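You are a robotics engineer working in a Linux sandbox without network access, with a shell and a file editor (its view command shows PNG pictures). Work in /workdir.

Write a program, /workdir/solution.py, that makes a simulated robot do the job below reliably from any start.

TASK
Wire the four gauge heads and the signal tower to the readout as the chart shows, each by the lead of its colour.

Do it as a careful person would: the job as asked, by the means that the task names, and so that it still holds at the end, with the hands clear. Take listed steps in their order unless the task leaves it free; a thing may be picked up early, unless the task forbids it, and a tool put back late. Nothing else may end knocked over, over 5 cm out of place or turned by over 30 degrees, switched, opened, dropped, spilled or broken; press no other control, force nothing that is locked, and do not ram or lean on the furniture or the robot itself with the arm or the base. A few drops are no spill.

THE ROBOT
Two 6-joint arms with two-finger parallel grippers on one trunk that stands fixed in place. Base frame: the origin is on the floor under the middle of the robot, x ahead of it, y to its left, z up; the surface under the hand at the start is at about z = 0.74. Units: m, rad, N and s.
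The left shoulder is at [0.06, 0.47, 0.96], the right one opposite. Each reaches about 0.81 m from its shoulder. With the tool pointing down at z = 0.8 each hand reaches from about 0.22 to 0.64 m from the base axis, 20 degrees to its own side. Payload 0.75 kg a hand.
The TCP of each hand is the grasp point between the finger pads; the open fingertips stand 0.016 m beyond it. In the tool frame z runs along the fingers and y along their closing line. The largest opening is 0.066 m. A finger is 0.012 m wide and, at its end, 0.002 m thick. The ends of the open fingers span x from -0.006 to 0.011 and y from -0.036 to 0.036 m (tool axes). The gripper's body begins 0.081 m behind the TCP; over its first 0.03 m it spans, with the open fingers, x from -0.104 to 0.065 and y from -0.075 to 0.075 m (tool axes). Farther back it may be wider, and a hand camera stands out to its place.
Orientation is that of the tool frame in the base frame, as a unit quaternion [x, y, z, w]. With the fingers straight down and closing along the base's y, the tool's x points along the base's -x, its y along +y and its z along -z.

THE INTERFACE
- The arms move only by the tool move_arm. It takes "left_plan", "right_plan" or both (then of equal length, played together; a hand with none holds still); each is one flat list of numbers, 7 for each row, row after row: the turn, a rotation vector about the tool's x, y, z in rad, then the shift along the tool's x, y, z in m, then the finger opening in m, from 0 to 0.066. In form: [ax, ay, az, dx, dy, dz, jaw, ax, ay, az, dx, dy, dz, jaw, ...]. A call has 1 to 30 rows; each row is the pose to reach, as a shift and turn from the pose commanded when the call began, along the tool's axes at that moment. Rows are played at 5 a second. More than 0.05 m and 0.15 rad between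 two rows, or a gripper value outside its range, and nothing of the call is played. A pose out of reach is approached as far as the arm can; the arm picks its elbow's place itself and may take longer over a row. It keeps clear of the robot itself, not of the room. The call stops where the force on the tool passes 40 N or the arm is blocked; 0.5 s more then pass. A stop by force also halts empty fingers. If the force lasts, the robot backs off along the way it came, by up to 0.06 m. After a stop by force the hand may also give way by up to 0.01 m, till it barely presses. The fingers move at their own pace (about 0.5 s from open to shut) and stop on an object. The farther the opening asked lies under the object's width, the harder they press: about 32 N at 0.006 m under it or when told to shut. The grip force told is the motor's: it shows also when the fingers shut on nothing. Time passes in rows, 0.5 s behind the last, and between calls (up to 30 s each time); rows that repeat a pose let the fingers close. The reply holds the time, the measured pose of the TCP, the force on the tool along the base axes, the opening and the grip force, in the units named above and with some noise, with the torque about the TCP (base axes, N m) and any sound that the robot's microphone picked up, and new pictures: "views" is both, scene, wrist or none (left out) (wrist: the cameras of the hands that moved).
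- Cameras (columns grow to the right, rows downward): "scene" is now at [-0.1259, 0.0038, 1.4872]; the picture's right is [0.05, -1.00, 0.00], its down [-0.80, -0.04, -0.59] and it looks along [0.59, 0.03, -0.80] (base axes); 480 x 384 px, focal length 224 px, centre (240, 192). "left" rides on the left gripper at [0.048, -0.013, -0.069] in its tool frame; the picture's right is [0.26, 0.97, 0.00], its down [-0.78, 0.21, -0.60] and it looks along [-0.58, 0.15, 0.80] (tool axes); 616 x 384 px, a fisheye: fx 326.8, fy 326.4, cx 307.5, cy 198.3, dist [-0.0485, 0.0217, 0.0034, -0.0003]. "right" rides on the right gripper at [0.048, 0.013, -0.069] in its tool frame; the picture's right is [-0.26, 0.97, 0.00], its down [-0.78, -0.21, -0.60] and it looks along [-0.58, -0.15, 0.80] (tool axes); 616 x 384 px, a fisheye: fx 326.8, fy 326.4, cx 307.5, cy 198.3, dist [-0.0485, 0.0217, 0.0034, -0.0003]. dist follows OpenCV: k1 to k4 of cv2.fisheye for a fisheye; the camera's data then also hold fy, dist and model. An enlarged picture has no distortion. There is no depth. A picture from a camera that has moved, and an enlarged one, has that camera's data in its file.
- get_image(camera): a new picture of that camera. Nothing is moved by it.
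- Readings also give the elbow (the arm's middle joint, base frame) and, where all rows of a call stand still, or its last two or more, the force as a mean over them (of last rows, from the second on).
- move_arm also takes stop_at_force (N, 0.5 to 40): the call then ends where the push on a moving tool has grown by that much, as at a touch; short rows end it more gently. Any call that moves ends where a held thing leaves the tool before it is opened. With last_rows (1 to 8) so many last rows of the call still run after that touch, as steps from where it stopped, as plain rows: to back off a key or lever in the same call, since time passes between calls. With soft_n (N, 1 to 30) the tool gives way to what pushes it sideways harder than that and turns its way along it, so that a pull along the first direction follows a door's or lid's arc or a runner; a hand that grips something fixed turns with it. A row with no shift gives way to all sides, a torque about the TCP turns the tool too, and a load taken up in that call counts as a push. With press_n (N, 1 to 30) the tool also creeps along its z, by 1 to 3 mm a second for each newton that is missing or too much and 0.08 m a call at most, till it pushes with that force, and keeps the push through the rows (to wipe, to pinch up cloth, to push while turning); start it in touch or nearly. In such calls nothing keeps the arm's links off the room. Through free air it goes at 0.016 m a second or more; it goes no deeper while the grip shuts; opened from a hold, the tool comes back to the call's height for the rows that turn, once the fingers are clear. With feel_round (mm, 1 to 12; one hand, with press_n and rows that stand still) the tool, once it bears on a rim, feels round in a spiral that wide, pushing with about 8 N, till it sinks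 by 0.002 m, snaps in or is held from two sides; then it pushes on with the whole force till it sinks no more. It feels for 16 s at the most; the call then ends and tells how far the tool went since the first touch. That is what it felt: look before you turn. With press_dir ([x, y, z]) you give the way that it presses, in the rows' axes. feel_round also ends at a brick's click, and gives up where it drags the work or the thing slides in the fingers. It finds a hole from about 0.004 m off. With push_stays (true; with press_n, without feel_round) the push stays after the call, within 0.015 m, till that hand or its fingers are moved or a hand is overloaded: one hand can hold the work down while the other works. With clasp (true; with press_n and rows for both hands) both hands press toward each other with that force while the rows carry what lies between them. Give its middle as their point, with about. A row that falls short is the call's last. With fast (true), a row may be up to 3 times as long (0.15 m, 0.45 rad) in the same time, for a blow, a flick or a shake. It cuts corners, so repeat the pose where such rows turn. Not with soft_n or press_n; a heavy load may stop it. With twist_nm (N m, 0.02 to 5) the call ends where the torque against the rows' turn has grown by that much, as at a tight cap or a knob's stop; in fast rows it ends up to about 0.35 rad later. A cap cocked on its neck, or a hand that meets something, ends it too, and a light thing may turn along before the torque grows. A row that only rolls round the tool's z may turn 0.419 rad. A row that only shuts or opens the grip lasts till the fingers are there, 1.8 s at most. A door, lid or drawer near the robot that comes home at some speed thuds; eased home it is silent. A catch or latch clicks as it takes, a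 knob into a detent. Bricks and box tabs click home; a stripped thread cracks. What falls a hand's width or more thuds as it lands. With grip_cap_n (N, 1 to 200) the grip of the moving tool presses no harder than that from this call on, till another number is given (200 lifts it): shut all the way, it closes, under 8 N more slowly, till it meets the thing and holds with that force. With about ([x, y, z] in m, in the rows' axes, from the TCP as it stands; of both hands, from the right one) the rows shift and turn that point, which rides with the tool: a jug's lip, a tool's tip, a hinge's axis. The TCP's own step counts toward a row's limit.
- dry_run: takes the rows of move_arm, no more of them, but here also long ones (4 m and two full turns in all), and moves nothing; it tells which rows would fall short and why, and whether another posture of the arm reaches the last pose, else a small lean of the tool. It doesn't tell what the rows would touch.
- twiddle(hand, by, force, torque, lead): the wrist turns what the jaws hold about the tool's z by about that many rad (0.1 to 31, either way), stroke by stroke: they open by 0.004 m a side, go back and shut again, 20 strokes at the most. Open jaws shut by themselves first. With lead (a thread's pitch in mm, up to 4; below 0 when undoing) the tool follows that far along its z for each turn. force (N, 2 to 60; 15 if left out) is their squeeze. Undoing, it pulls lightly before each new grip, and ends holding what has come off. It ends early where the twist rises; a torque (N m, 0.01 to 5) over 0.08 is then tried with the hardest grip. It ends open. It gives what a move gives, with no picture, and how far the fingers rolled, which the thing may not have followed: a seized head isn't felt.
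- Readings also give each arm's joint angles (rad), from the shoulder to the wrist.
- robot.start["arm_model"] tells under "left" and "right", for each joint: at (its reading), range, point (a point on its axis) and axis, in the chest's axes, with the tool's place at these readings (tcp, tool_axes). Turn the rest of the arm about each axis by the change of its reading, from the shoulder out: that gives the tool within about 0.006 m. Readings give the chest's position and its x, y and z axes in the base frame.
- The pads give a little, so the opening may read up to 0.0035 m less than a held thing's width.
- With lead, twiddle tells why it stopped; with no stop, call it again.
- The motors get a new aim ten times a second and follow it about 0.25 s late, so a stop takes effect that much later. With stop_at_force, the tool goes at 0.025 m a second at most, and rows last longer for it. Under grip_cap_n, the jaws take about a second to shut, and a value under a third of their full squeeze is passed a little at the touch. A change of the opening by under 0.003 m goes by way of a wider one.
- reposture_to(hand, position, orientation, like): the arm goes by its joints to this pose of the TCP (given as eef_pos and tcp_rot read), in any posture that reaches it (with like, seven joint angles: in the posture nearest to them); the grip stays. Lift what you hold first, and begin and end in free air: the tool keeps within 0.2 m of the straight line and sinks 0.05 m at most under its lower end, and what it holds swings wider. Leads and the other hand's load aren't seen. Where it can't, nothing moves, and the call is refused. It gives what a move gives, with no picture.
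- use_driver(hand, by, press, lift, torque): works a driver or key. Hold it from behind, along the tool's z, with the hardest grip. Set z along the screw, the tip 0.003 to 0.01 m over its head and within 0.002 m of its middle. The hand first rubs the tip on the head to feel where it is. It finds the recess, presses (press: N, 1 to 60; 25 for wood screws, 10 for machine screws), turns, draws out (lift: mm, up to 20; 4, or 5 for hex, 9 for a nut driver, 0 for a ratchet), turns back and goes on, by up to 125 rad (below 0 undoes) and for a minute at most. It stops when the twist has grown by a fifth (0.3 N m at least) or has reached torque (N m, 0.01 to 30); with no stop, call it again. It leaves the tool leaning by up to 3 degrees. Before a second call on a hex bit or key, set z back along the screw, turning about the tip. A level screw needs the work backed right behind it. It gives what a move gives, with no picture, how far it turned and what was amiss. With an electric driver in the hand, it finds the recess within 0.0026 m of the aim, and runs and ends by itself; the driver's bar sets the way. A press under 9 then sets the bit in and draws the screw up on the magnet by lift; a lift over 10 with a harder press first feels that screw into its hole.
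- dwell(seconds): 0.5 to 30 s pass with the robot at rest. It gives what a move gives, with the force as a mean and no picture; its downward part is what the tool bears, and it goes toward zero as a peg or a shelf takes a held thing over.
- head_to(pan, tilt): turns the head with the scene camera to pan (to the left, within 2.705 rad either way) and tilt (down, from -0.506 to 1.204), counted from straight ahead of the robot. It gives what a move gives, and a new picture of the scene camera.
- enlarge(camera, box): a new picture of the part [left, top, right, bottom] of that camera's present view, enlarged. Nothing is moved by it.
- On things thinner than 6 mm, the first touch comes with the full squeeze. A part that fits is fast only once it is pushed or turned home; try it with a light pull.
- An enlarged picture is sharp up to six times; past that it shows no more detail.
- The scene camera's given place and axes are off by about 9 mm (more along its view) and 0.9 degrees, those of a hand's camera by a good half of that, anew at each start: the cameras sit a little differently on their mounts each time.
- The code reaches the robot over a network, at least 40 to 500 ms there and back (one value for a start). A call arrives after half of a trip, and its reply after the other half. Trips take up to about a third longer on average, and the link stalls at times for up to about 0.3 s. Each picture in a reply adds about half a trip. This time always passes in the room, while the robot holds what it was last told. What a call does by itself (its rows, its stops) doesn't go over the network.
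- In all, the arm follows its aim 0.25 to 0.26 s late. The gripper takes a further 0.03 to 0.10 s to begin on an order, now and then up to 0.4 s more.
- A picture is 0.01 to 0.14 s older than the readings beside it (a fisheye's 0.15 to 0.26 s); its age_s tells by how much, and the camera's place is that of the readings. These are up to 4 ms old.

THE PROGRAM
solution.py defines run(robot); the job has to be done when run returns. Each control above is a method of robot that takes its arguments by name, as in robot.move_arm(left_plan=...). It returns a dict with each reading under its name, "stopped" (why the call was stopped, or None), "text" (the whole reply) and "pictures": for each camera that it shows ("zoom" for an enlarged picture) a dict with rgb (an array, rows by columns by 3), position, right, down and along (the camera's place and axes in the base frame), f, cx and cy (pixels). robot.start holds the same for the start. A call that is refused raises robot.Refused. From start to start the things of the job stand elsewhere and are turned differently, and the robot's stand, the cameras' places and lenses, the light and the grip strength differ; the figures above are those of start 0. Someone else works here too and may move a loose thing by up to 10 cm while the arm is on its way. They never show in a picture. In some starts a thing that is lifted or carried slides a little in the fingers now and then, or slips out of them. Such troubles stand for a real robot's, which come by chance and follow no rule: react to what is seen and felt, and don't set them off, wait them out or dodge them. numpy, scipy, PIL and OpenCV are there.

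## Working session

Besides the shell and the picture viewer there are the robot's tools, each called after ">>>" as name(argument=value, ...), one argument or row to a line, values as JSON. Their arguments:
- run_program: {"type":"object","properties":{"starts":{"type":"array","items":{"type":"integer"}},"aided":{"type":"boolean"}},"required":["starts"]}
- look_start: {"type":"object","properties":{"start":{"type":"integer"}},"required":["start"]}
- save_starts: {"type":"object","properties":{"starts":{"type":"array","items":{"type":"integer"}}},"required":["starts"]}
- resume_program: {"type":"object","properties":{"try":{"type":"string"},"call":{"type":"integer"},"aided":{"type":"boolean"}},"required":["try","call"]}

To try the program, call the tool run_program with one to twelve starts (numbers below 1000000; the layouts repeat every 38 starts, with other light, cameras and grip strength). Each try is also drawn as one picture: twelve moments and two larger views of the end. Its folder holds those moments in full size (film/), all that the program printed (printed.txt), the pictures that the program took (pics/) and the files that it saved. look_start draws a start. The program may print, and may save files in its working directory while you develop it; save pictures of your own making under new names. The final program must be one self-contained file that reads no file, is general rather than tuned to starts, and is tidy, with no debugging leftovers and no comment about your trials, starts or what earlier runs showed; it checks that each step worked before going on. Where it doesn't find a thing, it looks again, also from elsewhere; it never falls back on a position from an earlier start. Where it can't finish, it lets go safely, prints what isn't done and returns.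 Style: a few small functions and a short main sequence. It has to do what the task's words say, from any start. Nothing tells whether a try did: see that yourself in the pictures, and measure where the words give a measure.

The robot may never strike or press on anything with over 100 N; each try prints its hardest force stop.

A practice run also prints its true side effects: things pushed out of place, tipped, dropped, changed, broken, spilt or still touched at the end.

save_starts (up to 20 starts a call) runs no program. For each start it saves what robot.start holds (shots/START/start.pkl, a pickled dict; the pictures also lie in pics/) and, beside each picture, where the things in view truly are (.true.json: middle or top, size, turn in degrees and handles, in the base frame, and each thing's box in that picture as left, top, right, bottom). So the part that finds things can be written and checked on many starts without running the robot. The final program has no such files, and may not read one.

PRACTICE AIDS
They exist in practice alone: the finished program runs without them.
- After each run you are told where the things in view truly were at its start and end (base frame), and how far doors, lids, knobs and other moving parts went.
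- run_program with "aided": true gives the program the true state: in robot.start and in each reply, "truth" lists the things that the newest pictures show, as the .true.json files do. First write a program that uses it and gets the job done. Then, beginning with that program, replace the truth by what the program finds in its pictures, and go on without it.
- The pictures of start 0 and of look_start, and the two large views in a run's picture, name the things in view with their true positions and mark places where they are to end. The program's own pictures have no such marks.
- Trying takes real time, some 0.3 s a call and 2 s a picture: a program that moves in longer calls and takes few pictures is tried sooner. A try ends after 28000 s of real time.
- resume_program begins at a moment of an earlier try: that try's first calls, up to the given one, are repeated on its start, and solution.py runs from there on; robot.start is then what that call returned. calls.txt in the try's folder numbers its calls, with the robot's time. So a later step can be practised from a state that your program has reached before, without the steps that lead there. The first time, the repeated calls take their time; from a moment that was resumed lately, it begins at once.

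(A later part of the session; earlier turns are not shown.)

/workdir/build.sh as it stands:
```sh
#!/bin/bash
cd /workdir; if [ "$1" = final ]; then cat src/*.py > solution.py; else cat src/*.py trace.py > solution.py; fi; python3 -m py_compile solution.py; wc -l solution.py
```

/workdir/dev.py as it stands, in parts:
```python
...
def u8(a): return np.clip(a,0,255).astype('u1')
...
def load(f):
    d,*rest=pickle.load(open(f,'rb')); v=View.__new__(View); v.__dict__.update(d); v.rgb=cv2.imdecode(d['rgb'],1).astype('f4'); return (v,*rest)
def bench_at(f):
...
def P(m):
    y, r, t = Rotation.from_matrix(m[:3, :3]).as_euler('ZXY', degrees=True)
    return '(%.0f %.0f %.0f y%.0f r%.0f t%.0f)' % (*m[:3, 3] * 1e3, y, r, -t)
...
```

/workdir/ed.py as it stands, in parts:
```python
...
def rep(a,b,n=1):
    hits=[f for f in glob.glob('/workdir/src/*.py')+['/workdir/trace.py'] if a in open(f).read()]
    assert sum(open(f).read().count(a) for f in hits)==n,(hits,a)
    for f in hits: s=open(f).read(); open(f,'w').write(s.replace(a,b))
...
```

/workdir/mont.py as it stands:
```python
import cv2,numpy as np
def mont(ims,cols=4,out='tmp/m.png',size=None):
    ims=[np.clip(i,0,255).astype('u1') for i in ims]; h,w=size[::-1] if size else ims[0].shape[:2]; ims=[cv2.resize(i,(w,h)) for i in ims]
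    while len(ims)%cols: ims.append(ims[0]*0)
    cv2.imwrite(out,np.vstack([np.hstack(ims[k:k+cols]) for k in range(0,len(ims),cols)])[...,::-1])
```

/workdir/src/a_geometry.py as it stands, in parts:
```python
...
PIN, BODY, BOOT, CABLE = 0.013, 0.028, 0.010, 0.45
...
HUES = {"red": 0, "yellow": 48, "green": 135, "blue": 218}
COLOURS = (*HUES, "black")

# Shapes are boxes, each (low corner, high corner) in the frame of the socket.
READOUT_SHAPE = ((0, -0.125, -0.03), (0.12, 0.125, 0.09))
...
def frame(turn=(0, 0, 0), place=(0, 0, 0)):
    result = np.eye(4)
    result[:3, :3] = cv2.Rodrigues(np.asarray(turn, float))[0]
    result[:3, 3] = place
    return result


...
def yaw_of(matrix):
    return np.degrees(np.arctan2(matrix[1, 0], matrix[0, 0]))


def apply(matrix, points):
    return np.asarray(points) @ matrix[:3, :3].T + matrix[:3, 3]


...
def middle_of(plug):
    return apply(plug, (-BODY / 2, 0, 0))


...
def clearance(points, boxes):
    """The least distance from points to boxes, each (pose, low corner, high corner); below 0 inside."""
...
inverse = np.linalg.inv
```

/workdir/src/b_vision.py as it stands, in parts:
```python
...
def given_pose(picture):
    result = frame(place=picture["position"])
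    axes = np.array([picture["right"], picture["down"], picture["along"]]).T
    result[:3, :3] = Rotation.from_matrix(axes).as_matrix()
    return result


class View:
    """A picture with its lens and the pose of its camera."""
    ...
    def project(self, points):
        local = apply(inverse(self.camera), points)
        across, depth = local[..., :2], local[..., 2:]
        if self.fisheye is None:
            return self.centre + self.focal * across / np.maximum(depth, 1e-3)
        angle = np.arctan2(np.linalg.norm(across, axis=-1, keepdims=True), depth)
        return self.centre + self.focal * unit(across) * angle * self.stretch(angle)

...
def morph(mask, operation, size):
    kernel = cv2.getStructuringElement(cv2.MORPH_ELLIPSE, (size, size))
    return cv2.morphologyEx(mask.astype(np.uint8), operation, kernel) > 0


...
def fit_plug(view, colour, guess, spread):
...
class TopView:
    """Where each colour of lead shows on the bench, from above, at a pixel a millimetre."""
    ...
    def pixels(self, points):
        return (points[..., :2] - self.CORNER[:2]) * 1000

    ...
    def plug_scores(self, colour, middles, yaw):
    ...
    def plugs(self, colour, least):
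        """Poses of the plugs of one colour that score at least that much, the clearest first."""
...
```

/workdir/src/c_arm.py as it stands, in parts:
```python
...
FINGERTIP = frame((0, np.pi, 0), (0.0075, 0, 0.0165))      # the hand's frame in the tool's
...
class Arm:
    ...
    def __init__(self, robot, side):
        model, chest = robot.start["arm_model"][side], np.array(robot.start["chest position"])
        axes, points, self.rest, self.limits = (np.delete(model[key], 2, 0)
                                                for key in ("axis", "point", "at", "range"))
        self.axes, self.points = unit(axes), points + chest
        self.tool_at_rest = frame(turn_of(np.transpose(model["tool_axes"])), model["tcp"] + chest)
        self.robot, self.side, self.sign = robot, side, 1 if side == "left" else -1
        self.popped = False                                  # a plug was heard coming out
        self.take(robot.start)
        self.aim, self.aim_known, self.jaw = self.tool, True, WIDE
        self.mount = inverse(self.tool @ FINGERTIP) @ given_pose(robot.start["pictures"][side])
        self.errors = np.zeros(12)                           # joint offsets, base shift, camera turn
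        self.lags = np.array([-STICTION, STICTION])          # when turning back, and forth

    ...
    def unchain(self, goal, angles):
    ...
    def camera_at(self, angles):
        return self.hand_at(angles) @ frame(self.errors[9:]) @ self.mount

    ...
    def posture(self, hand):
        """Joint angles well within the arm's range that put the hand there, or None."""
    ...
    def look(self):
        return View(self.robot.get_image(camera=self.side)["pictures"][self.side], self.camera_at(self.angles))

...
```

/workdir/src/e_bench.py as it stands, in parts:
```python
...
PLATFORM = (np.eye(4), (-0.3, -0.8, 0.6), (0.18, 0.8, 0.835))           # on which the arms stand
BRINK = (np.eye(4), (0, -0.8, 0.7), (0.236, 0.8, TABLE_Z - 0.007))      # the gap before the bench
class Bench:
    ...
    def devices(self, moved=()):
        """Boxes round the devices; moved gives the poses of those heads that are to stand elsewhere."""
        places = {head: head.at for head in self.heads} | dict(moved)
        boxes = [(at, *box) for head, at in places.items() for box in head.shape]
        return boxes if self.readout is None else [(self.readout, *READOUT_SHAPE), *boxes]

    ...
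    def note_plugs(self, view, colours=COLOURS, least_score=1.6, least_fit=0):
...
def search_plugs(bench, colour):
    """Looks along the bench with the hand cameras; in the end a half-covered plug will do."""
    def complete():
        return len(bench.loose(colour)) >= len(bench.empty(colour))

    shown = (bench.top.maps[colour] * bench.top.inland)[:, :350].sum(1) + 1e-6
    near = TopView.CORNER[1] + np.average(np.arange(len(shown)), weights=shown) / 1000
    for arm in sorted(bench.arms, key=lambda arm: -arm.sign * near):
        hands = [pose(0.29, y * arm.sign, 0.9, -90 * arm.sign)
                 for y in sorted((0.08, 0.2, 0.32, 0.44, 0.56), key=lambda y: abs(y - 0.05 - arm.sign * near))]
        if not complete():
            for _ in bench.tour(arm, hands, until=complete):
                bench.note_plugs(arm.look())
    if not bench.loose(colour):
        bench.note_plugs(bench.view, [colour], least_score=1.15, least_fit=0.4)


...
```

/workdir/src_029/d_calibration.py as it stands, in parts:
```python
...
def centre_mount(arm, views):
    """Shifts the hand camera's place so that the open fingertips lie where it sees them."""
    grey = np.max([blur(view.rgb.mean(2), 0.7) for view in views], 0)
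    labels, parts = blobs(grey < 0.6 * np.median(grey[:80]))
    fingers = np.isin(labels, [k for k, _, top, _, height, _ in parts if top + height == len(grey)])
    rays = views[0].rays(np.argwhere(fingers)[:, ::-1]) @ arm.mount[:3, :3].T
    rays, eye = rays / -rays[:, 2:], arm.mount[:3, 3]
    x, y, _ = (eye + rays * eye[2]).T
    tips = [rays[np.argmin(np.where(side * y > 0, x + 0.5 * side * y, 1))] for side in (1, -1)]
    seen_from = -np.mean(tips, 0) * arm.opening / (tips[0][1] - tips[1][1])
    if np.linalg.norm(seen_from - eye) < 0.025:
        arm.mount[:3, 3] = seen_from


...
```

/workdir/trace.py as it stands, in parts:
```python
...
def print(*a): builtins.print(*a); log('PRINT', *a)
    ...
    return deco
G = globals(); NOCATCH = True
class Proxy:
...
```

View /workdir/tmp/m.png

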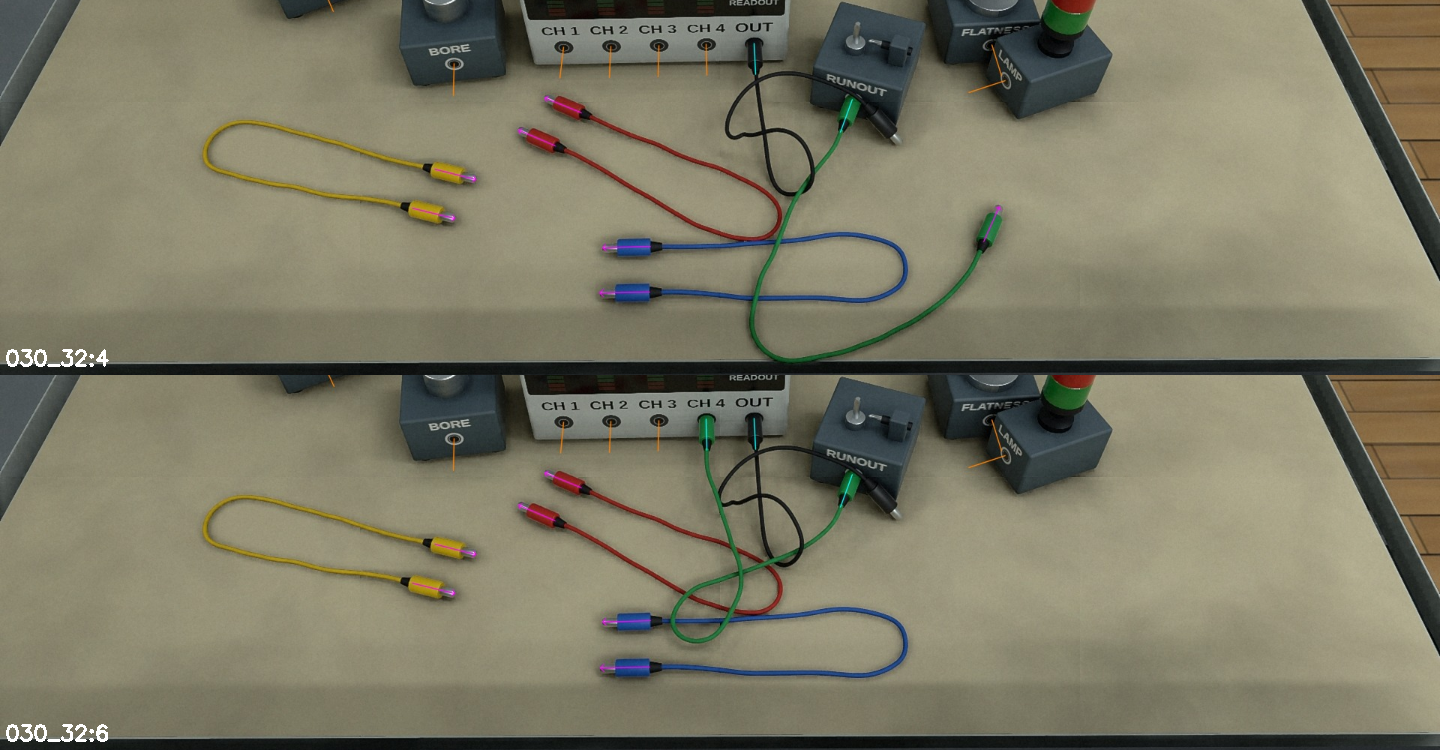

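```bash
cd /workdir && cat dev.py; sed -n 270,290p runs/030_start32/calls.txt | cut -c1-150; ls runs/030_start32/pics | wc -l; ls runs/030_start32/pics | grep -v json | tr '\n' ' ' | cut -c1-1500
```

```text
import glob, pickle, time, sys
exec(''.join(open(f).read() for f in sorted(glob.glob('/workdir/src/*.py'))))
from mont import mont
np.set_printoptions(precision=3,suppress=True,linewidth=170)
def u8(a): return np.clip(a,0,255).astype('u1')
def g3(a): return np.dstack([u8(a*255)]*3)
def load(f):
    d,*rest=pickle.load(open(f,'rb')); v=View.__new__(View); v.__dict__.update(d); v.rgb=cv2.imdecode(d['rgb'],1).astype('f4'); return (v,*rest)
def bench_at(f):
    import os
    v,st=load(f)
    class R:
        start=pickle.load(open(os.path.dirname(f)+'/start.pkl','rb'))
        def head_to(s,**k): return s.start
    b=Bench(R()); b.photograph=lambda *a: v
    S=sorted([Socket(x[0],(PORT_RING,HEAD_RING)[x[1]-1],x[2],x[3] if isinstance(x[3],list) else TOWER if x[-2]=='black' else shape_behind(v,x[0]),*x[-2:]) for x in st['sockets']],key=lambda s:-s.at[1,3])
    for s in S: s.label,s.word=s.label if isinstance(s.label,tuple) else (None,s.label)
    b.ports=[s for s in S if s.ring is PORT_RING]; b.heads=[s for s in S if s.ring is HEAD_RING]; b.align_ports(b.ports)
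    for a,e,m in zip(b.arms,st['errors'],st['mounts']): a.errors,a.mount=e,m
    return b,v
def P(m):
    y, r, t = Rotation.from_matrix(m[:3, :3]).as_euler('ZXY', degrees=True)
    return '(%.0f %.0f %.0f y%.0f r%.0f t%.0f)' % (*m[:3, 3] * 1e3, y, r, -t)
def M(m): return m and ' '.join([m.pick.arm.side,m.plug.colour,P(m.pick.at),P(m.pick.grip),m.action.__name__,'%.1f'%m.cost,P(m.place.at)])
def station(s,kind='station'):
    fs=sorted(glob.glob('/workdir/runs/*_start%d/v*_%s.pkl'%(s,kind)),key=lambda f:(f.split('/')[-2],-int(f.split('/')[-1][1:4])))
    fs=[f for f in fs if f.split('/')[-2][:3]>='015']
    return bench_at(fs[-1])
def SH(s): return 'tower' if s.shape == TOWER else 'low' if s.shape == LOW_HEAD else 'tall'
270 352.6 s enlarge
271 352.8 s enlarge
272 353.1 s enlarge
273 361.3 s move_arm
274 361.5 s get_image
275 364.1 s move_arm
276 364.2 s get_image
277 366.8 s move_arm
278 367.0 s get_image
279 371.9 s move_arm
280 378.3 s move_arm
281 379.4 s move_arm
282 380.5 s move_arm
283 381.8 s move_arm
284 383.1 s move_arm
285 384.4 s move_arm
286 385.9 s move_arm
287 387.2 s move_arm
288 388.4 s move_arm
289 390.0 s move_arm
290 391.3 s move_arm
870
000_left.png 000_right.png 000_scene.png 001_scene.png 005_scene.png 006_zoom.png 007_zoom.png 008_zoom.png 009_zoom.png 010_zoom.png 011_zoom.png 012_zoom.png 013_zoom.png 014_zoom.png 015_zoom.png 016_zoom.png 017_zoom.png 020_left.png 022_left.png 024_left.png 027_left.png 029_left.png 032_left.png 034_left.png 037_left.png 039_left.png 043_right.png 046_right.png 048_right.png 050_right.png 053_right.png 056_right.png 058_right.png 061_right.png 063_right.png 066_scene.png 067_zoom.png 068_zoom.png 069_zoom.png 070_zoom.png 071_zoom.png 072_zoom.png 073_zoom.png 074_zoom.png 078_zoom.png 080_zoom.png 086_zoom.png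 089_zoom.png 091_zoom.png 102_scene.png 103_zoom.png 104_zoom.png 105_zoom.png 106_zoom.png 107_zoom.png 108_zoom.png 109_zoom.png 110_zoom.png 114_zoom.png 116_zoom.png 122_zoom.png 124_zoom.png 126_zoom.png 142_scene.png 143_zoom.png 144_zoom.png 145_zoom.png 146_zoom.png 147_zoom.png 148_zoom.png 149_zoom.png 150_zoom.png 154_zoom.png 156_zoom.png 161_zoom.png 164_zoom.png 166_zoom.png 171_zoom.png 173_zoom.png 179_zoom.png 181_zoom.png 187_zoom.png 189_zoom.png 194_zoom.png 196_zoom.png 208_scene.png 209_zoom.png 210_zoom.png 211_zoom.png 212_zoom.png 213_zoom.png 214_zoom.png 215_zoom.png 216_zoom.png 219_zoom.png 222_zoom.png 227_zoom.png 229_zoom.png 237_scene.png 238_zoom.png 239_zoom.png 240_zoom.png 241_zoom.png 242_zoom.png 243_zoom.png 244_zoom.png 245_zoom.png 248_zoom.png 251_zoom.png 256_zoom.png 263_scene.png 264_zoom.png 265_zoom.png 266_zoom.png
```

```bash
cd /workdir && cat mont.py; cat runs/030_start32/pics/278_left.json | head -c 900; ls runs/030_start32/pics | grep -E '(left|right).png' | tr '\n' ' '; cat > t38.py <<'E'
from dev import *
import json
b,v=bench_at('runs/030_start32/v067_survey.pkl')
ims=[]
def handview(b,d,name):
    j=json.load(open(f'{d}/pics/{name}.json')); j['rgb']=cv2.imread(f'{d}/pics/{name}.png')[...,::-1]
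    arm=b.arms[0 if 'left' in name else 1]
    st=arm.robot.start
    tool0=frame(Rotation.from_quat(st[arm.side+'_tcp_rot']).as_rotvec(),st[arm.side+'_eef_pos'])
    m=inverse(tool0)@given_pose(st['pictures'][arm.side])
    tool=given_pose(j)@inverse(m)
    q=arm.posture(tool@FINGERTIP); q=arm.unchain(tool,q)
    return View({**st['pictures'][arm.side],'rgb':j['rgb']},arm.camera_at(q))
if __name__=='__main__':
  for name in sys.argv[1:]:
    hv=handview(b,'runs/030_start32',name)
    top=TopView(hv,[PLATFORM,BRINK,*b.devices()])
    im=u8(hv.rgb).copy()
    for g in top.plugs('black',1.6):
        at,f=fit_plug(hv,'black',g,(0,0,.06,.0015,.0015,0)); print(name,P(g),f)
        cv2.arrowedLine(im,*[tuple(map(int,x)) for x in hv.project(apply(g,[(-BODY,0,0),(PIN,0,0)]))],(255,0,255),1)
    ims.append(im)
  cv2.imwrite('tmp/m.png',np.vstack([np.hstack(ims[k:k+2]) for k in range(0,len(ims),2)])[...,::-1])
E
python3 t38.py 274_left 276_left 278_left 278_left
```

```text
import cv2,numpy as np
def mont(ims,cols=4,out='tmp/m.png',size=None):
    ims=[np.clip(i,0,255).astype('u1') for i in ims]; h,w=size[::-1] if size else ims[0].shape[:2]; ims=[cv2.resize(i,(w,h)) for i in ims]
    while len(ims)%cols: ims.append(ims[0]*0)
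    cv2.imwrite(out,np.vstack([np.hstack(ims[k:k+cols]) for k in range(0,len(ims),cols)])[...,::-1])
000_left.png 000_right.png 020_left.png 022_left.png 024_left.png 027_left.png 029_left.png 032_left.png 034_left.png 037_left.png 039_left.png 043_right.png 046_right.png 048_right.png 050_right.png 053_right.png 056_right.png 058_right.png 061_right.png 063_right.png 306_left.png 308_left.png 310_left.png 336_left.png 338_left.png 340_left.png 358_left.png 360_left.png 362_left.png 386_left.png 388_left.png 390_left.png 392_left.png 394_left.png 398_right.png 400_right.png 402_right.png 404_right.png 439_left.png 441_left.png 443_left.png 461_left.png 463_left.png 465_left.png 488_left.png 490_left.png 492_left.png 716_left.png 718_left.png 872_right.png 889_right.png 910_right.png 927_right.png 944_right.png 961_right.png 984_right.png 986_right.png 988_right.png cat: runs/030_start32/pics/278_left.json: No such file or directory
Traceback (most recent call last):
  File "/workdir/t38.py", line 16, in <module>
    hv=handview(b,'runs/030_start32',name)
  File "/workdir/t38.py", line 6, in handview
    j=json.load(open(f'{d}/pics/{name}.json')); j['rgb']=cv2.imread(f'{d}/pics/{name}.png')[...,::-1]
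                ~~~~^^^^^^^^^^^^^^^^^^^^^^^^^
FileNotFoundError: [Errno 2] No such file or directory: 'runs/030_start32/pics/274_left.json'
```

View /workdir/tmp/m.png

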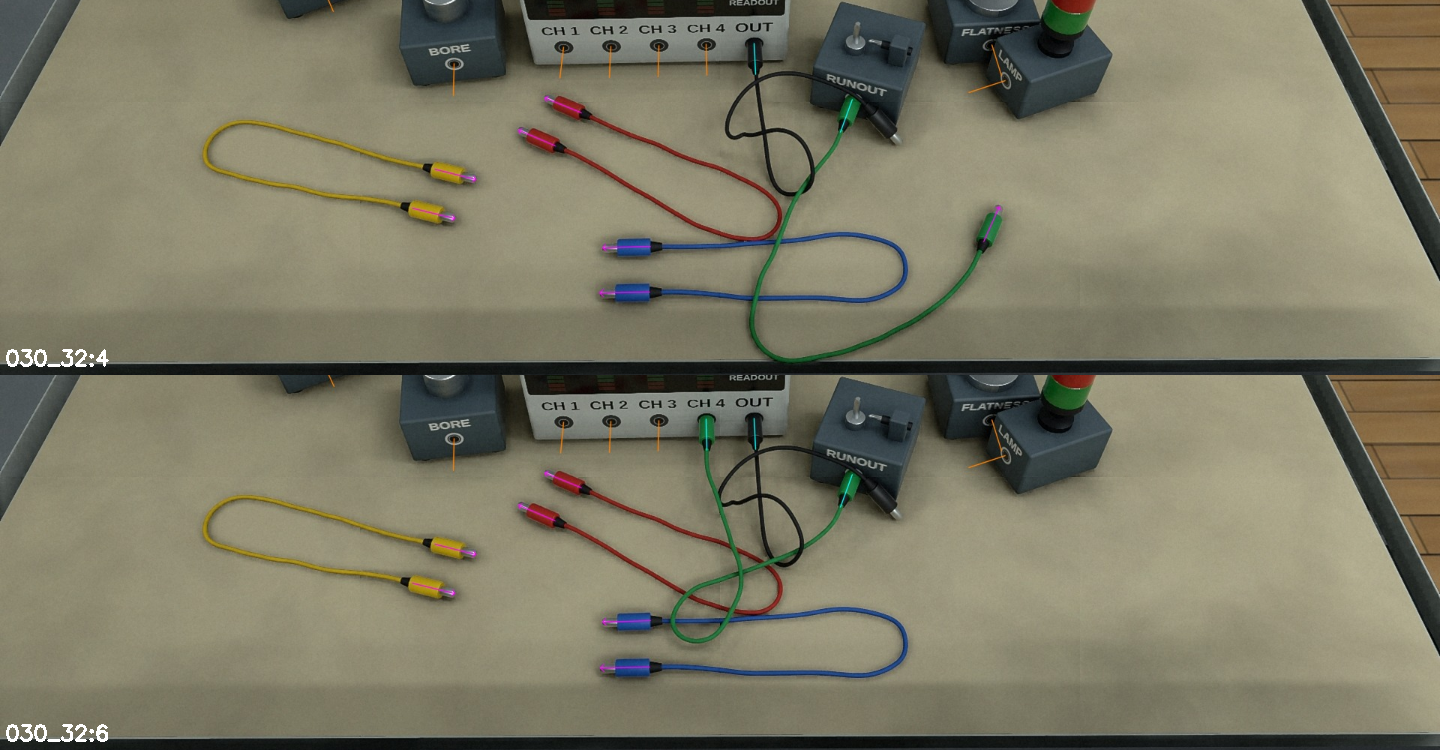

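```bash
cd /workdir && cat runs/030_start32/pics/310_left.json | head -c 600; python3 t38.py 308_left 310_left 398_right 400_right 872_right 988_right
```

```text
{"position": [0.2743, 0.3687, 0.9879], "right": [0.9409, 0.3349, -0.0503], "down": [0.2965, -0.7427, 0.6003], "along": [0.1637, -0.5798, -0.7982], "f": 326.8, "cx": 307.5, "cy": 198.3, "fy": 326.4, "dist": [-0.0485, 0.0217, 0.0034, -0.0003], "model": "fisheye", "age_s": 0.196}310_left (402 252 747 y100 r0 t-0) 0.3125
872_right (419 0 747 y-160 r0 t-0) 0.2986111111111111
```

View /workdir/tmp/m.png

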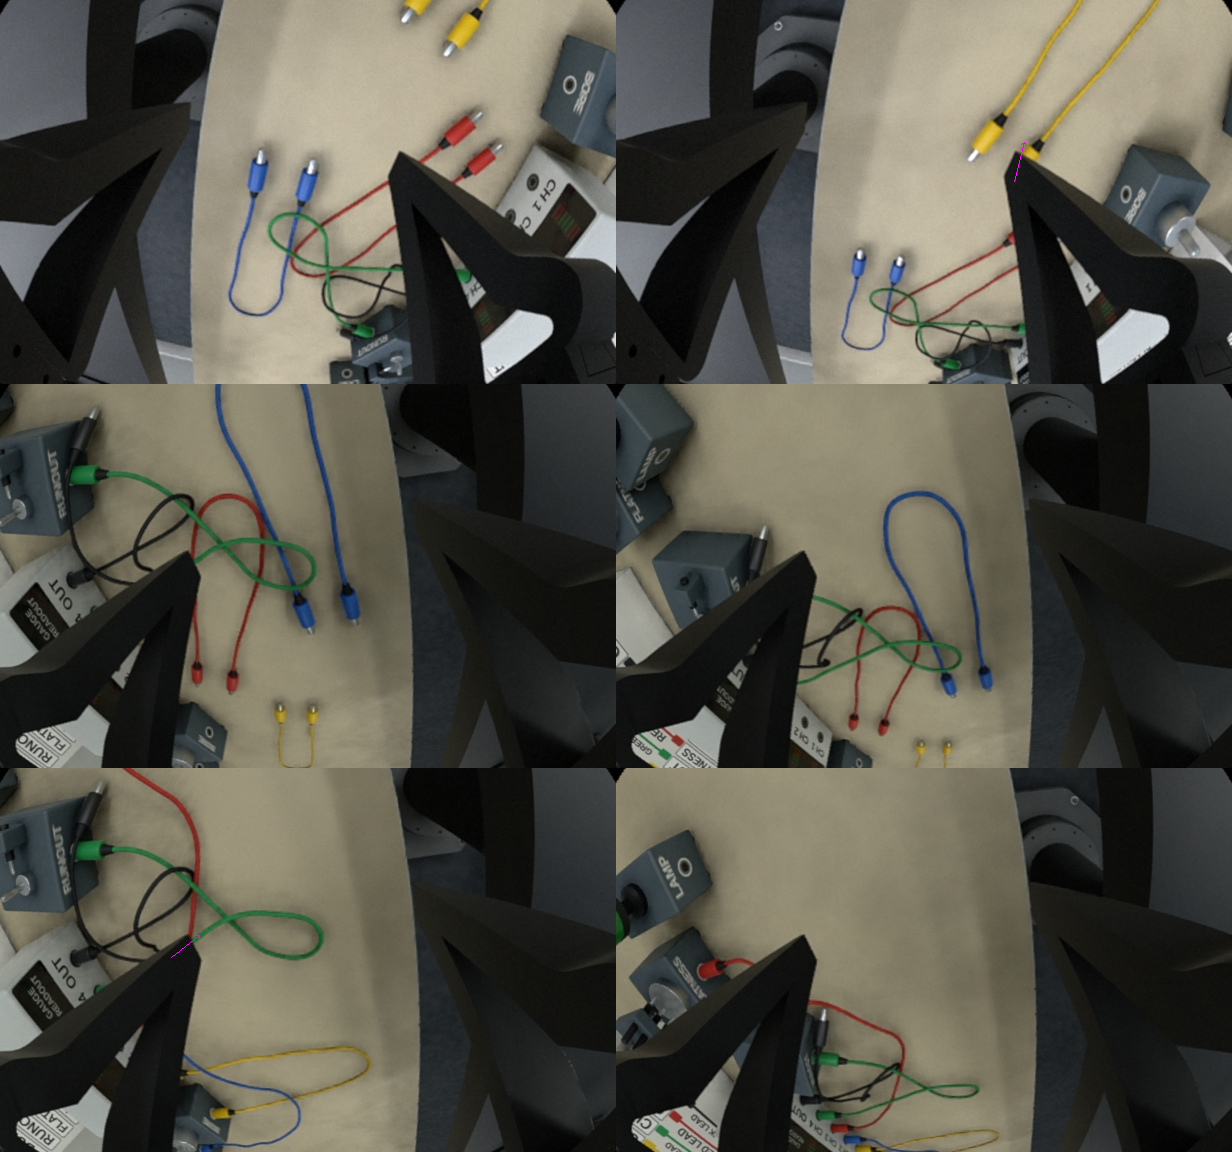

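```bash
cd /workdir && cat > t39.py <<'E'
from t38 import *
for name in '306_left 308_left 310_left 398_right 400_right 402_right 404_right'.split():
    hv=handview(b,'runs/030_start32',name)
    top=TopView(hv,[PLATFORM,BRINK,*b.devices()])
    for c in COLOURS:
      for g in top.plugs(c,1.15):
        at,f=fit_plug(hv,c,g,(0,0,.06,.0015,.0015,0)); print(name,c,P(g),'fit %.2f'%f,'score %.2f'%top.plug_scores(c,top.pixels(middle_of(g))[None],yaw_of(g))[0],'%.0f'%(1e3*clearance(middle_of(g)[None], b.devices())))
for f in ('v054','v067','v183'):
    b,v=bench_at(f'runs/030_start32/{f}_survey.pkl')
    top=TopView(v,[PLATFORM,BRINK,*b.devices()]); c='black'
    for g in top.plugs(c,.7):
        at,ff=fit_plug(v,c,g,(0,0,.06,.0015,.0015,0)); print(f,c,P(g),'fit %.2f'%ff,'score %.2f'%top.plug_scores(c,top.pixels(middle_of(g))[None],yaw_of(g))[0],'%.0f'%(1e3*clearance(middle_of(g)[None], b.devices())))
E
python3 t39.py
```

```text
306_left red (489 158 747 y60 r0 t-0) fit 0.83 score 2.22 58
306_left red (450 179 747 y60 r0 t-0) fit 0.81 score 2.10 95
306_left red (465 123 747 y-130 r0 t-0) fit 0.21 score 1.17 66
306_left green (566 3 747 y-0 r0 t-0) fit 0.51 score 1.22 -7
306_left blue (283 90 747 y90 r0 t-0) fit 0.59 score 2.26 253
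306_left blue (327 91 747 y90 r0 t-0) fit 0.49 score 2.21 213
306_left blue (280 47 747 y-95 r0 t-0) fit 0.12 score 1.20 246
306_left black (390 7 747 y165 r0 t-0) fit 0.33 score 1.51 114
306_left black (378 14 747 y160 r0 t-0) fit 0.30 score 1.20 127
306_left black (393 -1 747 y130 r0 t-0) fit 0.17 score 1.19 105
306_left black (547 199 747 y-160 r0 t-0) fit 0.28 score 1.19 13
306_left black (738 -310 747 y-35 r0 t-0) fit 0.21 score 1.16 100
308_left red (450 180 747 y60 r0 t-0) fit 0.88 score 2.21 94
308_left red (488 159 747 y60 r0 t-0) fit 0.83 score 2.20 59
308_left yellow (403 235 747 y-105 r0 t-0) fit 0.49 score 2.21 113
308_left yellow (360 245 747 y-110 r0 t-0) fit 0.23 score 1.18 153
308_left blue (282 88 747 y90 r0 t-0) fit 0.44 score 2.13 253
308_left blue (326 89 747 y90 r0 t-0) fit 0.40 score 2.05 214
308_left blue (324 47 747 y-95 r0 t-0) fit 0.17 score 1.17 211
308_left black (611 196 747 y-0 r0 t-0) fit 0.38 score 1.58 9
308_left black (397 122 747 y160 r0 t-0) fit 0.31 score 1.52 130
308_left black (546 195 747 y175 r0 t-0) fit 0.40 score 1.47 7
308_left black (532 196 747 y175 r0 t-0) fit 0.30 score 1.29 8
308_left black (470 -56 747 y-20 r0 t-0) fit 0.30 score 1.27 38
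308_left black (448 -14 747 y-165 r0 t-0) fit 0.19 score 1.26 71
308_left black (397 116 747 y120 r0 t-0) fit 0.26 score 1.24 136
308_left black (384 129 747 y155 r0 t-0) fit 0.26 score 1.22 143
308_left black (436 -138 747 y120 r0 t-0) fit 0.51 score 1.20 14
308_left black (625 195 747 y-0 r0 t-0) fit 0.31 score 1.19 8
308_left black (370 -26 747 y165 r0 t-0) fit 0.36 score 1.18 111
310_left yellow (361 245 747 y-105 r0 t-0) fit 0.69 score 2.16 153
310_left yellow (417 275 747 y65 r0 t-0) fit 0.24 score 1.34 107
310_left blue (282 85 747 y90 r0 t-0) fit 0.31 score 1.79 251
310_left blue (326 87 747 y90 r0 t-0) fit 0.28 score 1.75 214
310_left black (402 252 747 y100 r0 t-0) fit 0.31 score 1.62 117
310_left black (437 -143 747 y120 r0 t-0) fit 0.56 score 1.47 11
310_left black (519 -58 747 y140 r0 t-0) fit 0.40 score 1.30 12
310_left black (492 -65 747 y170 r0 t-0) fit 0.56 score 1.27 17
310_left black (386 -42 747 y-110 r0 t-0) fit 0.36 score 1.26 105
310_left black (330 -25 747 y-105 r0 t-0) fit 0.26 score 1.25 164
310_left black (416 276 747 y65 r0 t-0) fit 0.28 score 1.25 108
310_left black (554 -82 747 y-15 r0 t-0) fit 0.52 score 1.22 15
310_left black (397 235 747 y130 r0 t-0) fit 0.26 score 1.21 117
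310_left black (321 55 747 y100 r0 t-0) fit 0.19 score 1.20 200
310_left black (332 18 747 y95 r0 t-0) fit 0.46 score 1.20 172
310_left black (468 -62 747 y-25 r0 t-0) fit 0.31 score 1.20 36
310_left black (427 136 747 y-105 r0 t-0) fit 0.12 score 1.16 109
310_left black (784 276 747 y-175 r0 t-0) fit 0.00 score 1.16 151
398_right red (493 162 747 y60 r0 t-0) fit 0.80 score 1.92 54
398_right red (452 186 747 y65 r0 t-0) fit 0.81 score 1.85 89
398_right red (430 147 747 y-125 r0 t-0) fit 0.40 score 1.41 102
398_right red (468 126 747 y-125 r0 t-0) fit 0.24 score 1.37 64
398_right yellow (408 244 747 y-105 r0 t-0) fit 0.40 score 1.46 107
398_right yellow (370 283 747 y80 r0 t-0) fit 0.47 score 1.44 149
398_right yellow (404 230 747 y-105 r0 t-0) fit 0.33 score 1.25 113
398_right yellow (362 241 747 y-105 r0 t-0) fit 0.34 score 1.18 153
398_right yellow (417 286 747 y80 r0 t-0) fit 0.23 score 1.16 102
398_right green (492 -121 747 y-20 r0 t-0) fit 0.59 score 1.64 -7
398_right blue (285 94 747 y90 r0 t-0) fit 0.69 score 2.19 254
398_right blue (329 96 747 y90 r0 t-0) fit 0.62 score 2.13 211
398_right blue (283 50 747 y-95 r0 t-0) fit 0.17 score 1.30 245
398_right blue (331 53 747 y-85 r0 t-0) fit 0.18 score 1.21 211
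398_right black (410 -2 747 y-165 r0 t-0) fit 0.27 score 1.59 100
398_right black (397 -9 747 y-165 r0 t-0) fit 0.33 score 1.36 103
398_right black (472 -20 747 y40 r0 t-0) fit 0.19 score 1.35 54
398_right black (412 6 747 y-130 r0 t-0) fit 0.28 score 1.29 114
398_right black (466 445 747 y-85 r0 t-0) fit 0.19 score 1.20 141
398_right black (523 180 747 y90 r0 t-0) fit 0.10 score 1.19 16
398_right black (417 454 747 y-110 r0 t-0) fit 0.17 score 1.18 185
398_right black (531 -32 747 y-45 r0 t-0) fit 0.26 score 1.17 20
400_right red (492 164 747 y65 r0 t-0) fit 0.81 score 1.67 54
400_right red (453 186 747 y65 r0 t-0) fit 0.83 score 1.65 88
400_right red (469 125 747 y-125 r0 t-0) fit 0.43 score 1.43 63
400_right red (431 147 747 y-125 r0 t-0) fit 0.44 score 1.41 101
400_right yellow (413 272 747 y80 r0 t-0) fit 0.43 score 1.37 108
400_right yellow (371 285 747 y80 r0 t-0) fit 0.35 score 1.36 147
400_right yellow (419 285 747 y80 r0 t-0) fit 0.19 score 1.15 100
400_right blue (286 96 747 y90 r0 t-0) fit 0.62 score 1.95 254
400_right blue (330 97 747 y90 r0 t-0) fit 0.64 score 1.89 210
400_right blue (283 51 747 y-95 r0 t-0) fit 0.15 score 1.35 246
400_right blue (326 55 747 y-100 r0 t-0) fit 0.39 score 1.30 212
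400_right black (413 -122 747 y-165 r0 t-0) fit 0.28 score 1.57 40
400_right black (473 24 747 y60 r0 t-0) fit 0.32 score 1.35 75
400_right black (415 -114 747 y-125 r0 t-0) fit 0.28 score 1.30 49
400_right black (419 -31 747 y-170 r0 t-0) fit 0.29 score 1.29 71
400_right black (387 -54 747 y-155 r0 t-0) fit 0.47 score 1.28 89
400_right black (439 332 747 y-100 r0 t-0) fit 0.00 score 1.24 86
400_right black (401 -129 747 y-160 r0 t-0) fit 0.26 score 1.22 50
400_right black (401 -48 747 y-155 r0 t-0) fit 0.29 score 1.21 79
400_right black (388 344 747 y-105 r0 t-0) fit 0.13 score 1.20 135
400_right black (460 -19 747 y25 r0 t-0) fit 0.28 score 1.19 65
400_right black (285 68 747 y95 r0 t-0) fit 0.32 score 1.19 238
400_right black (336 1 747 y95 r0 t-0) fit 0.33 score 1.17 161
400_right black (446 338 747 y-155 r0 t-0) fit 0.01 score 1.16 70
400_right black (521 59 747 y100 r0 t-0) fit 0.13 score 1.15 18
402_right red (451 189 747 y70 r0 t-0) fit 0.66 score 1.55 88
402_right red (490 166 747 y70 r0 t-0) fit 0.71 score 1.52 55
402_right red (468 125 747 y-125 r0 t-0) fit 0.40 score 1.45 64
402_right red (431 147 747 y-120 r0 t-0) fit 0.43 score 1.41 102
402_right yellow (366 249 747 y-95 r0 t-0) fit 0.29 score 1.39 151
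402_right yellow (409 239 747 y-90 r0 t-0) fit 0.17 score 1.34 110
402_right yellow (365 263 747 y-105 r0 t-0) fit 0.35 score 1.15 147
402_right green (490 -91 747 y-15 r0 t-0) fit 0.83 score 1.26 5
402_right blue (281 97 747 y95 r0 t-0) fit 0.60 score 1.72 258
402_right blue (332 97 747 y85 r0 t-0) fit 0.55 score 1.66 209
402_right blue (287 53 747 y-85 r0 t-0) fit 0.22 score 1.38 245
402_right blue (327 53 747 y-95 r0 t-0) fit 0.17 score 1.26 213
402_right black (421 -239 747 y-165 r0 t-0) fit 0.35 score 1.56 49
402_right black (442 -158 747 y-120 r0 t-0) fit 0.27 score 1.43 10
402_right black (470 34 747 y45 r0 t-0) fit 0.53 score 1.43 81
402_right black (423 -232 747 y-125 r0 t-0) fit 0.22 score 1.32 63
402_right black (373 -52 747 y-160 r0 t-0) fit 0.47 score 1.27 103
402_right black (406 -48 747 y-120 r0 t-0) fit 0.29 score 1.27 83
402_right black (409 -246 747 y-160 r0 t-0) fit 0.31 score 1.24 54
402_right black (461 23 747 y45 r0 t-0) fit 0.28 score 1.22 90
402_right black (335 -5 747 y90 r0 t-0) fit 0.51 score 1.17 160
402_right black (386 -46 747 y-160 r0 t-0) fit 0.40 score 1.16 93
404_right blue (333 101 747 y85 r0 t-0) fit 0.49 score 1.51 208
404_right blue (282 102 747 y95 r0 t-0) fit 0.43 score 1.46 257
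404_right blue (284 54 747 y-90 r0 t-0) fit 0.22 score 1.38 248
404_right blue (333 56 747 y-85 r0 t-0) fit 0.14 score 1.24 208
404_right black (446 -150 747 y-120 r0 t-0) fit 0.51 score 1.63 9
404_right black (420 -356 747 y-165 r0 t-0) fit 0.28 score 1.56 55
404_right black (422 -349 747 y-125 r0 t-0) fit 0.24 score 1.32 54
404_right black (408 -363 747 y-160 r0 t-0) fit 0.27 score 1.24 69
404_right black (375 -50 747 y-160 r0 t-0) fit 0.38 score 1.19 102
404_right black (330 83 747 y90 r0 t-0) fit 0.63 score 1.18 210
404_right black (430 134 747 y-110 r0 t-0) fit 0.58 score 1.17 105
404_right black (784 -384 747 y175 r0 t-0) fit 0.00 score 1.16 192
v054 black (460 -50 747 y-70 r0 t-0) fit 0.26 score 1.31 50
v054 black (536 -34 747 y-0 r0 t-0) fit 0.25 score 1.29 19
v054 black (492 -26 747 y170 r0 t-0) fit 0.22 score 1.20 35
v054 black (326 73 747 y90 r0 t-0) fit 0.19 score 1.04 209
v054 black (245 567 747 y-75 r0 t-0) fit 0.16 score 1.02 389
v054 black (547 196 747 y-155 r0 t-0) fit 0.21 score 1.02 15
v054 black (621 212 747 y-5 r0 t-0) fit 0.28 score 1.02 11
v054 black (580 -598 747 y10 r0 t-0) fit 0.24 score 1.01 252
v054 black (609 -599 747 y10 r0 t-0) fit 0.23 score 0.98 262
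v054 black (441 -156 747 y-110 r0 t-0) fit 0.31 score 0.98 13
v054 black (282 75 747 y90 r0 t-0) fit 0.27 score 0.96 245
v054 black (331 -49 747 y-90 r0 t-0) fit 0.16 score 0.96 159
v054 black (534 -589 747 y140 r0 t-0) fit 0.19 score 0.93 245
v054 black (468 118 747 y-105 r0 t-0) fit 0.27 score 0.93 68
v054 black (293 -592 747 y-0 r0 t-0) fit 0.01 score 0.92 319
v054 black (428 135 747 y-105 r0 t-0) fit 0.26 score 0.90 108
v054 black (257 577 747 y-110 r0 t-0) fit 0.00 score 0.86 373
v054 black (413 646 747 y-120 r0 t-0) fit 0.00 score 0.86 283
v054 black (448 666 747 y10 r0 t-0) fit 0.04 score 0.85 279
v054 black (306 602 747 y-5 r0 t-0) fit 0.00 score 0.85 351
v054 black (598 -590 747 y140 r0 t-0) fit 0.16 score 0.84 265
v054 black (332 9 747 y95 r0 t-0) fit 0.28 score 0.81 168
v054 black (538 185 747 y-145 r0 t-0) fit 0.15 score 0.79 6
v054 black (315 -217 747 y150 r0 t-0) fit 0.09 score 0.75 142
v054 black (533 207 747 y-170 r0 t-0) fit 0.35 score 0.71 6
v054 black (459 -100 747 y80 r0 t-0) fit 0.15 score 0.71 13
v067 black (466 -48 747 y-75 r0 t-0) fit 0.26 score 1.29 49
v067 black (536 -28 747 y5 r0 t-0) fit 0.31 score 1.21 20
v067 black (494 -29 747 y175 r0 t-0) fit 0.40 score 1.06 34
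v067 black (621 211 747 y-5 r0 t-0) fit 0.30 score 1.03 12
v067 black (326 73 747 y90 r0 t-0) fit 0.22 score 1.03 209
v067 black (441 -156 747 y-110 r0 t-0) fit 0.19 score 1.02 13
v067 black (366 -48 747 y-165 r0 t-0) fit 0.25 score 1.01 110
v067 black (580 -598 747 y10 r0 t-0) fit 0.35 score 1.01 252
v067 black (282 72 747 y90 r0 t-0) fit 0.21 score 0.99 244
v067 black (624 -599 747 y170 r0 t-0) fit 0.26 score 0.99 278
v067 black (455 667 747 y-0 r0 t-0) fit 0.02 score 0.97 277
v067 black (237 576 747 y-145 r0 t-0) fit 0.06 score 0.96 384
v067 black (228 565 747 y-115 r0 t-0) fit 0.03 score 0.96 395
v067 black (547 206 747 y-170 r0 t-0) fit 0.20 score 0.96 9
v067 black (611 -599 747 y10 r0 t-0) fit 0.27 score 0.95 263
v067 black (468 117 747 y-105 r0 t-0) fit 0.26 score 0.94 68
v067 black (533 195 747 y-170 r0 t-0) fit 0.22 score 0.92 10
v067 black (293 -592 747 y-0 r0 t-0) fit 0.02 score 0.92 318
v067 black (430 138 747 y-105 r0 t-0) fit 0.29 score 0.90 106
v067 black (406 643 747 y-120 r0 t-0) fit 0.00 score 0.86 285
v067 black (420 649 747 y-120 r0 t-0) fit 0.00 score 0.86 281
v067 black (315 602 747 y-110 r0 t-0) fit 0.00 score 0.86 332
v067 black (278 588 747 y-120 r0 t-0) fit 0.00 score 0.86 356
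v067 black (296 599 747 y-135 r0 t-0) fit 0.00 score 0.85 342
v067 black (331 3 747 y90 r0 t-0) fit 0.33 score 0.76 167
v067 black (458 -101 747 y80 r0 t-0) fit 0.19 score 0.73 14
v067 black (374 298 747 y80 r0 t-0) fit 0.08 score 0.72 143
v067 black (513 13 747 y-180 r0 t-0) fit 0.13 score 0.70 14
v183 black (479 -28 747 y10 r0 t-0) fit 0.24 score 1.27 51
v183 black (527 -36 747 y-5 r0 t-0) fit 0.24 score 1.24 25
v183 black (395 -35 747 y-180 r0 t-0) fit 0.29 score 1.19 87
v183 black (623 216 747 y5 r0 t-0) fit 0.17 score 1.06 9
v183 black (543 196 747 y-155 r0 t-0) fit 0.26 score 1.05 15
v183 black (245 567 747 y-75 r0 t-0) fit 0.17 score 1.02 392
v183 black (580 -598 747 y10 r0 t-0) fit 0.24 score 1.02 211
v183 black (516 -597 747 y170 r0 t-0) fit 0.21 score 0.98 210
v183 black (455 667 747 y-0 r0 t-0) fit 0.03 score 0.98 278
v183 black (441 -156 747 y-110 r0 t-0) fit 0.24 score 0.97 13
v183 black (610 -599 747 y10 r0 t-0) fit 0.32 score 0.96 213
v183 black (528 -15 747 y80 r0 t-0) fit 0.28 score 0.95 12
v183 black (382 -43 747 y-170 r0 t-0) fit 0.32 score 0.93 96
v183 black (293 -592 747 y-0 r0 t-0) fit 0.00 score 0.92 289
v183 black (371 -58 747 y155 r0 t-0) fit 0.22 score 0.91 99
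v183 black (531 187 747 y-150 r0 t-0) fit 0.12 score 0.86 7
v183 black (413 646 747 y-120 r0 t-0) fit 0.00 score 0.86 284
v183 black (278 588 747 y-120 r0 t-0) fit 0.00 score 0.85 358
v183 black (301 596 747 y-110 r0 t-0) fit 0.00 score 0.85 344
v183 black (515 162 747 y-180 r0 t-0) fit 0.15 score 0.84 12
v183 black (439 -170 747 y-110 r0 t-0) fit 0.28 score 0.80 11
v183 black (505 57 747 y-165 r0 t-0) fit 0.33 score 0.79 20
v183 black (511 122 747 y150 r0 t-0) fit 0.26 score 0.76 17
v183 black (567 -320 747 y10 r0 t-0) fit 0.25 score 0.74 9
v183 black (490 255 747 y-165 r0 t-0) fit 0.20 score 0.71 16
v183 black (457 -101 747 y80 r0 t-0) fit 0.18 score 0.71 15
```

```bash
cd /workdir && cat ed.py && cat > tmp/e.py <<'E'
from ed import *
rep('''    rays = views[0].rays(np.argwhere(fingers)[:, ::-1]) @ arm.mount[:3, :3].T
''','''    arm.fingers = morph(fingers, cv2.MORPH_DILATE, 7)
    rays = views[0].rays(np.argwhere(fingers)[:, ::-1]) @ arm.mount[:3, :3].T
''')
rep('''        self.errors = np.zeros(12) ''','''        self.fingers = None                                  # where the open fingers show in its camera
        self.errors = np.zeros(12) ''')
rep('''                bench.note_plugs(arm.look())
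''','''                view = arm.look()
                view.rgb[arm.fingers] = BLANK
                bench.note_plugs(view)
''')
rep('''COLOURS = (*HUES, "black")
''','''COLOURS = (*HUES, "black")
BLANK = (0, 255, 255)                      # a colour that nothing on the bench has
''')
E
PYTHONPATH=. python3 tmp/e.py && sed -i 's/NOCATCH = True/NOCATCH = False/' trace.py && ./build.sh && cat > t39.py <<'E'
from t38 import *
import os
d='runs/030_start32'
for arm in b.arms:
    names=[f[:-4] for f in sorted(os.listdir(d+'/pics')) if f.endswith(arm.side+'.png')][1:10]
    m=arm.mount.copy(); centre_mount(arm,[View({**arm.robot.start['pictures'][arm.side],'rgb':cv2.imread(f'{d}/pics/{n}.png')[...,::-1]},np.eye(4)) for n in names]); arm.mount=m
ims=[]
for name in '306_left 310_left 398_right 400_right 402_right 404_right 872_right 988_right'.split():
    hv=handview(b,d,name); hv.rgb[b.arms['right' in name].fingers]=BLANK
    top=TopView(hv,[PLATFORM,BRINK,*b.devices()]); ims.append(hv.rgb)
    for c in ['black']:
      for g in top.plugs(c,1.45):
        at,f=fit_plug(hv,c,g,(0,0,.06,.0015,.0015,0)); print(name,c,P(g),'fit %.2f'%f,'score %.2f'%top.plug_scores(c,top.pixels(middle_of(g))[None],yaw_of(g))[0],'%.0f'%(1e3*clearance(middle_of(g)[None], b.devices())))
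mont(ims,4,size=(308,192))
E
python3 t39.py
```

```text
import glob
def rep(a,b,n=1):
    hits=[f for f in glob.glob('/workdir/src/*.py')+['/workdir/trace.py'] if a in open(f).read()]
    assert sum(open(f).read().count(a) for f in hits)==n,(hits,a)
    for f in hits: s=open(f).read(); open(f,'w').write(s.replace(a,b))
def span(a,b,new):
    """replace from the start of text a up to the start of text b (b=None: end of file)"""
    hits=[f for f in glob.glob('/workdir/src/*.py')+['/workdir/trace.py'] if a in open(f).read()]
    assert len(hits)==1,(hits,a)
    s=open(hits[0]).read(); i=s.index(a); j=s.index(b,i) if b else len(s); open(hits[0],'w').write(s[:i]+new+s[j:])
1889 solution.py
310_left black (437 -143 747 y120 r0 t-0) fit 0.56 score 1.46 11
404_right black (446 -150 747 y-120 r0 t-0) fit 0.51 score 1.63 9
```

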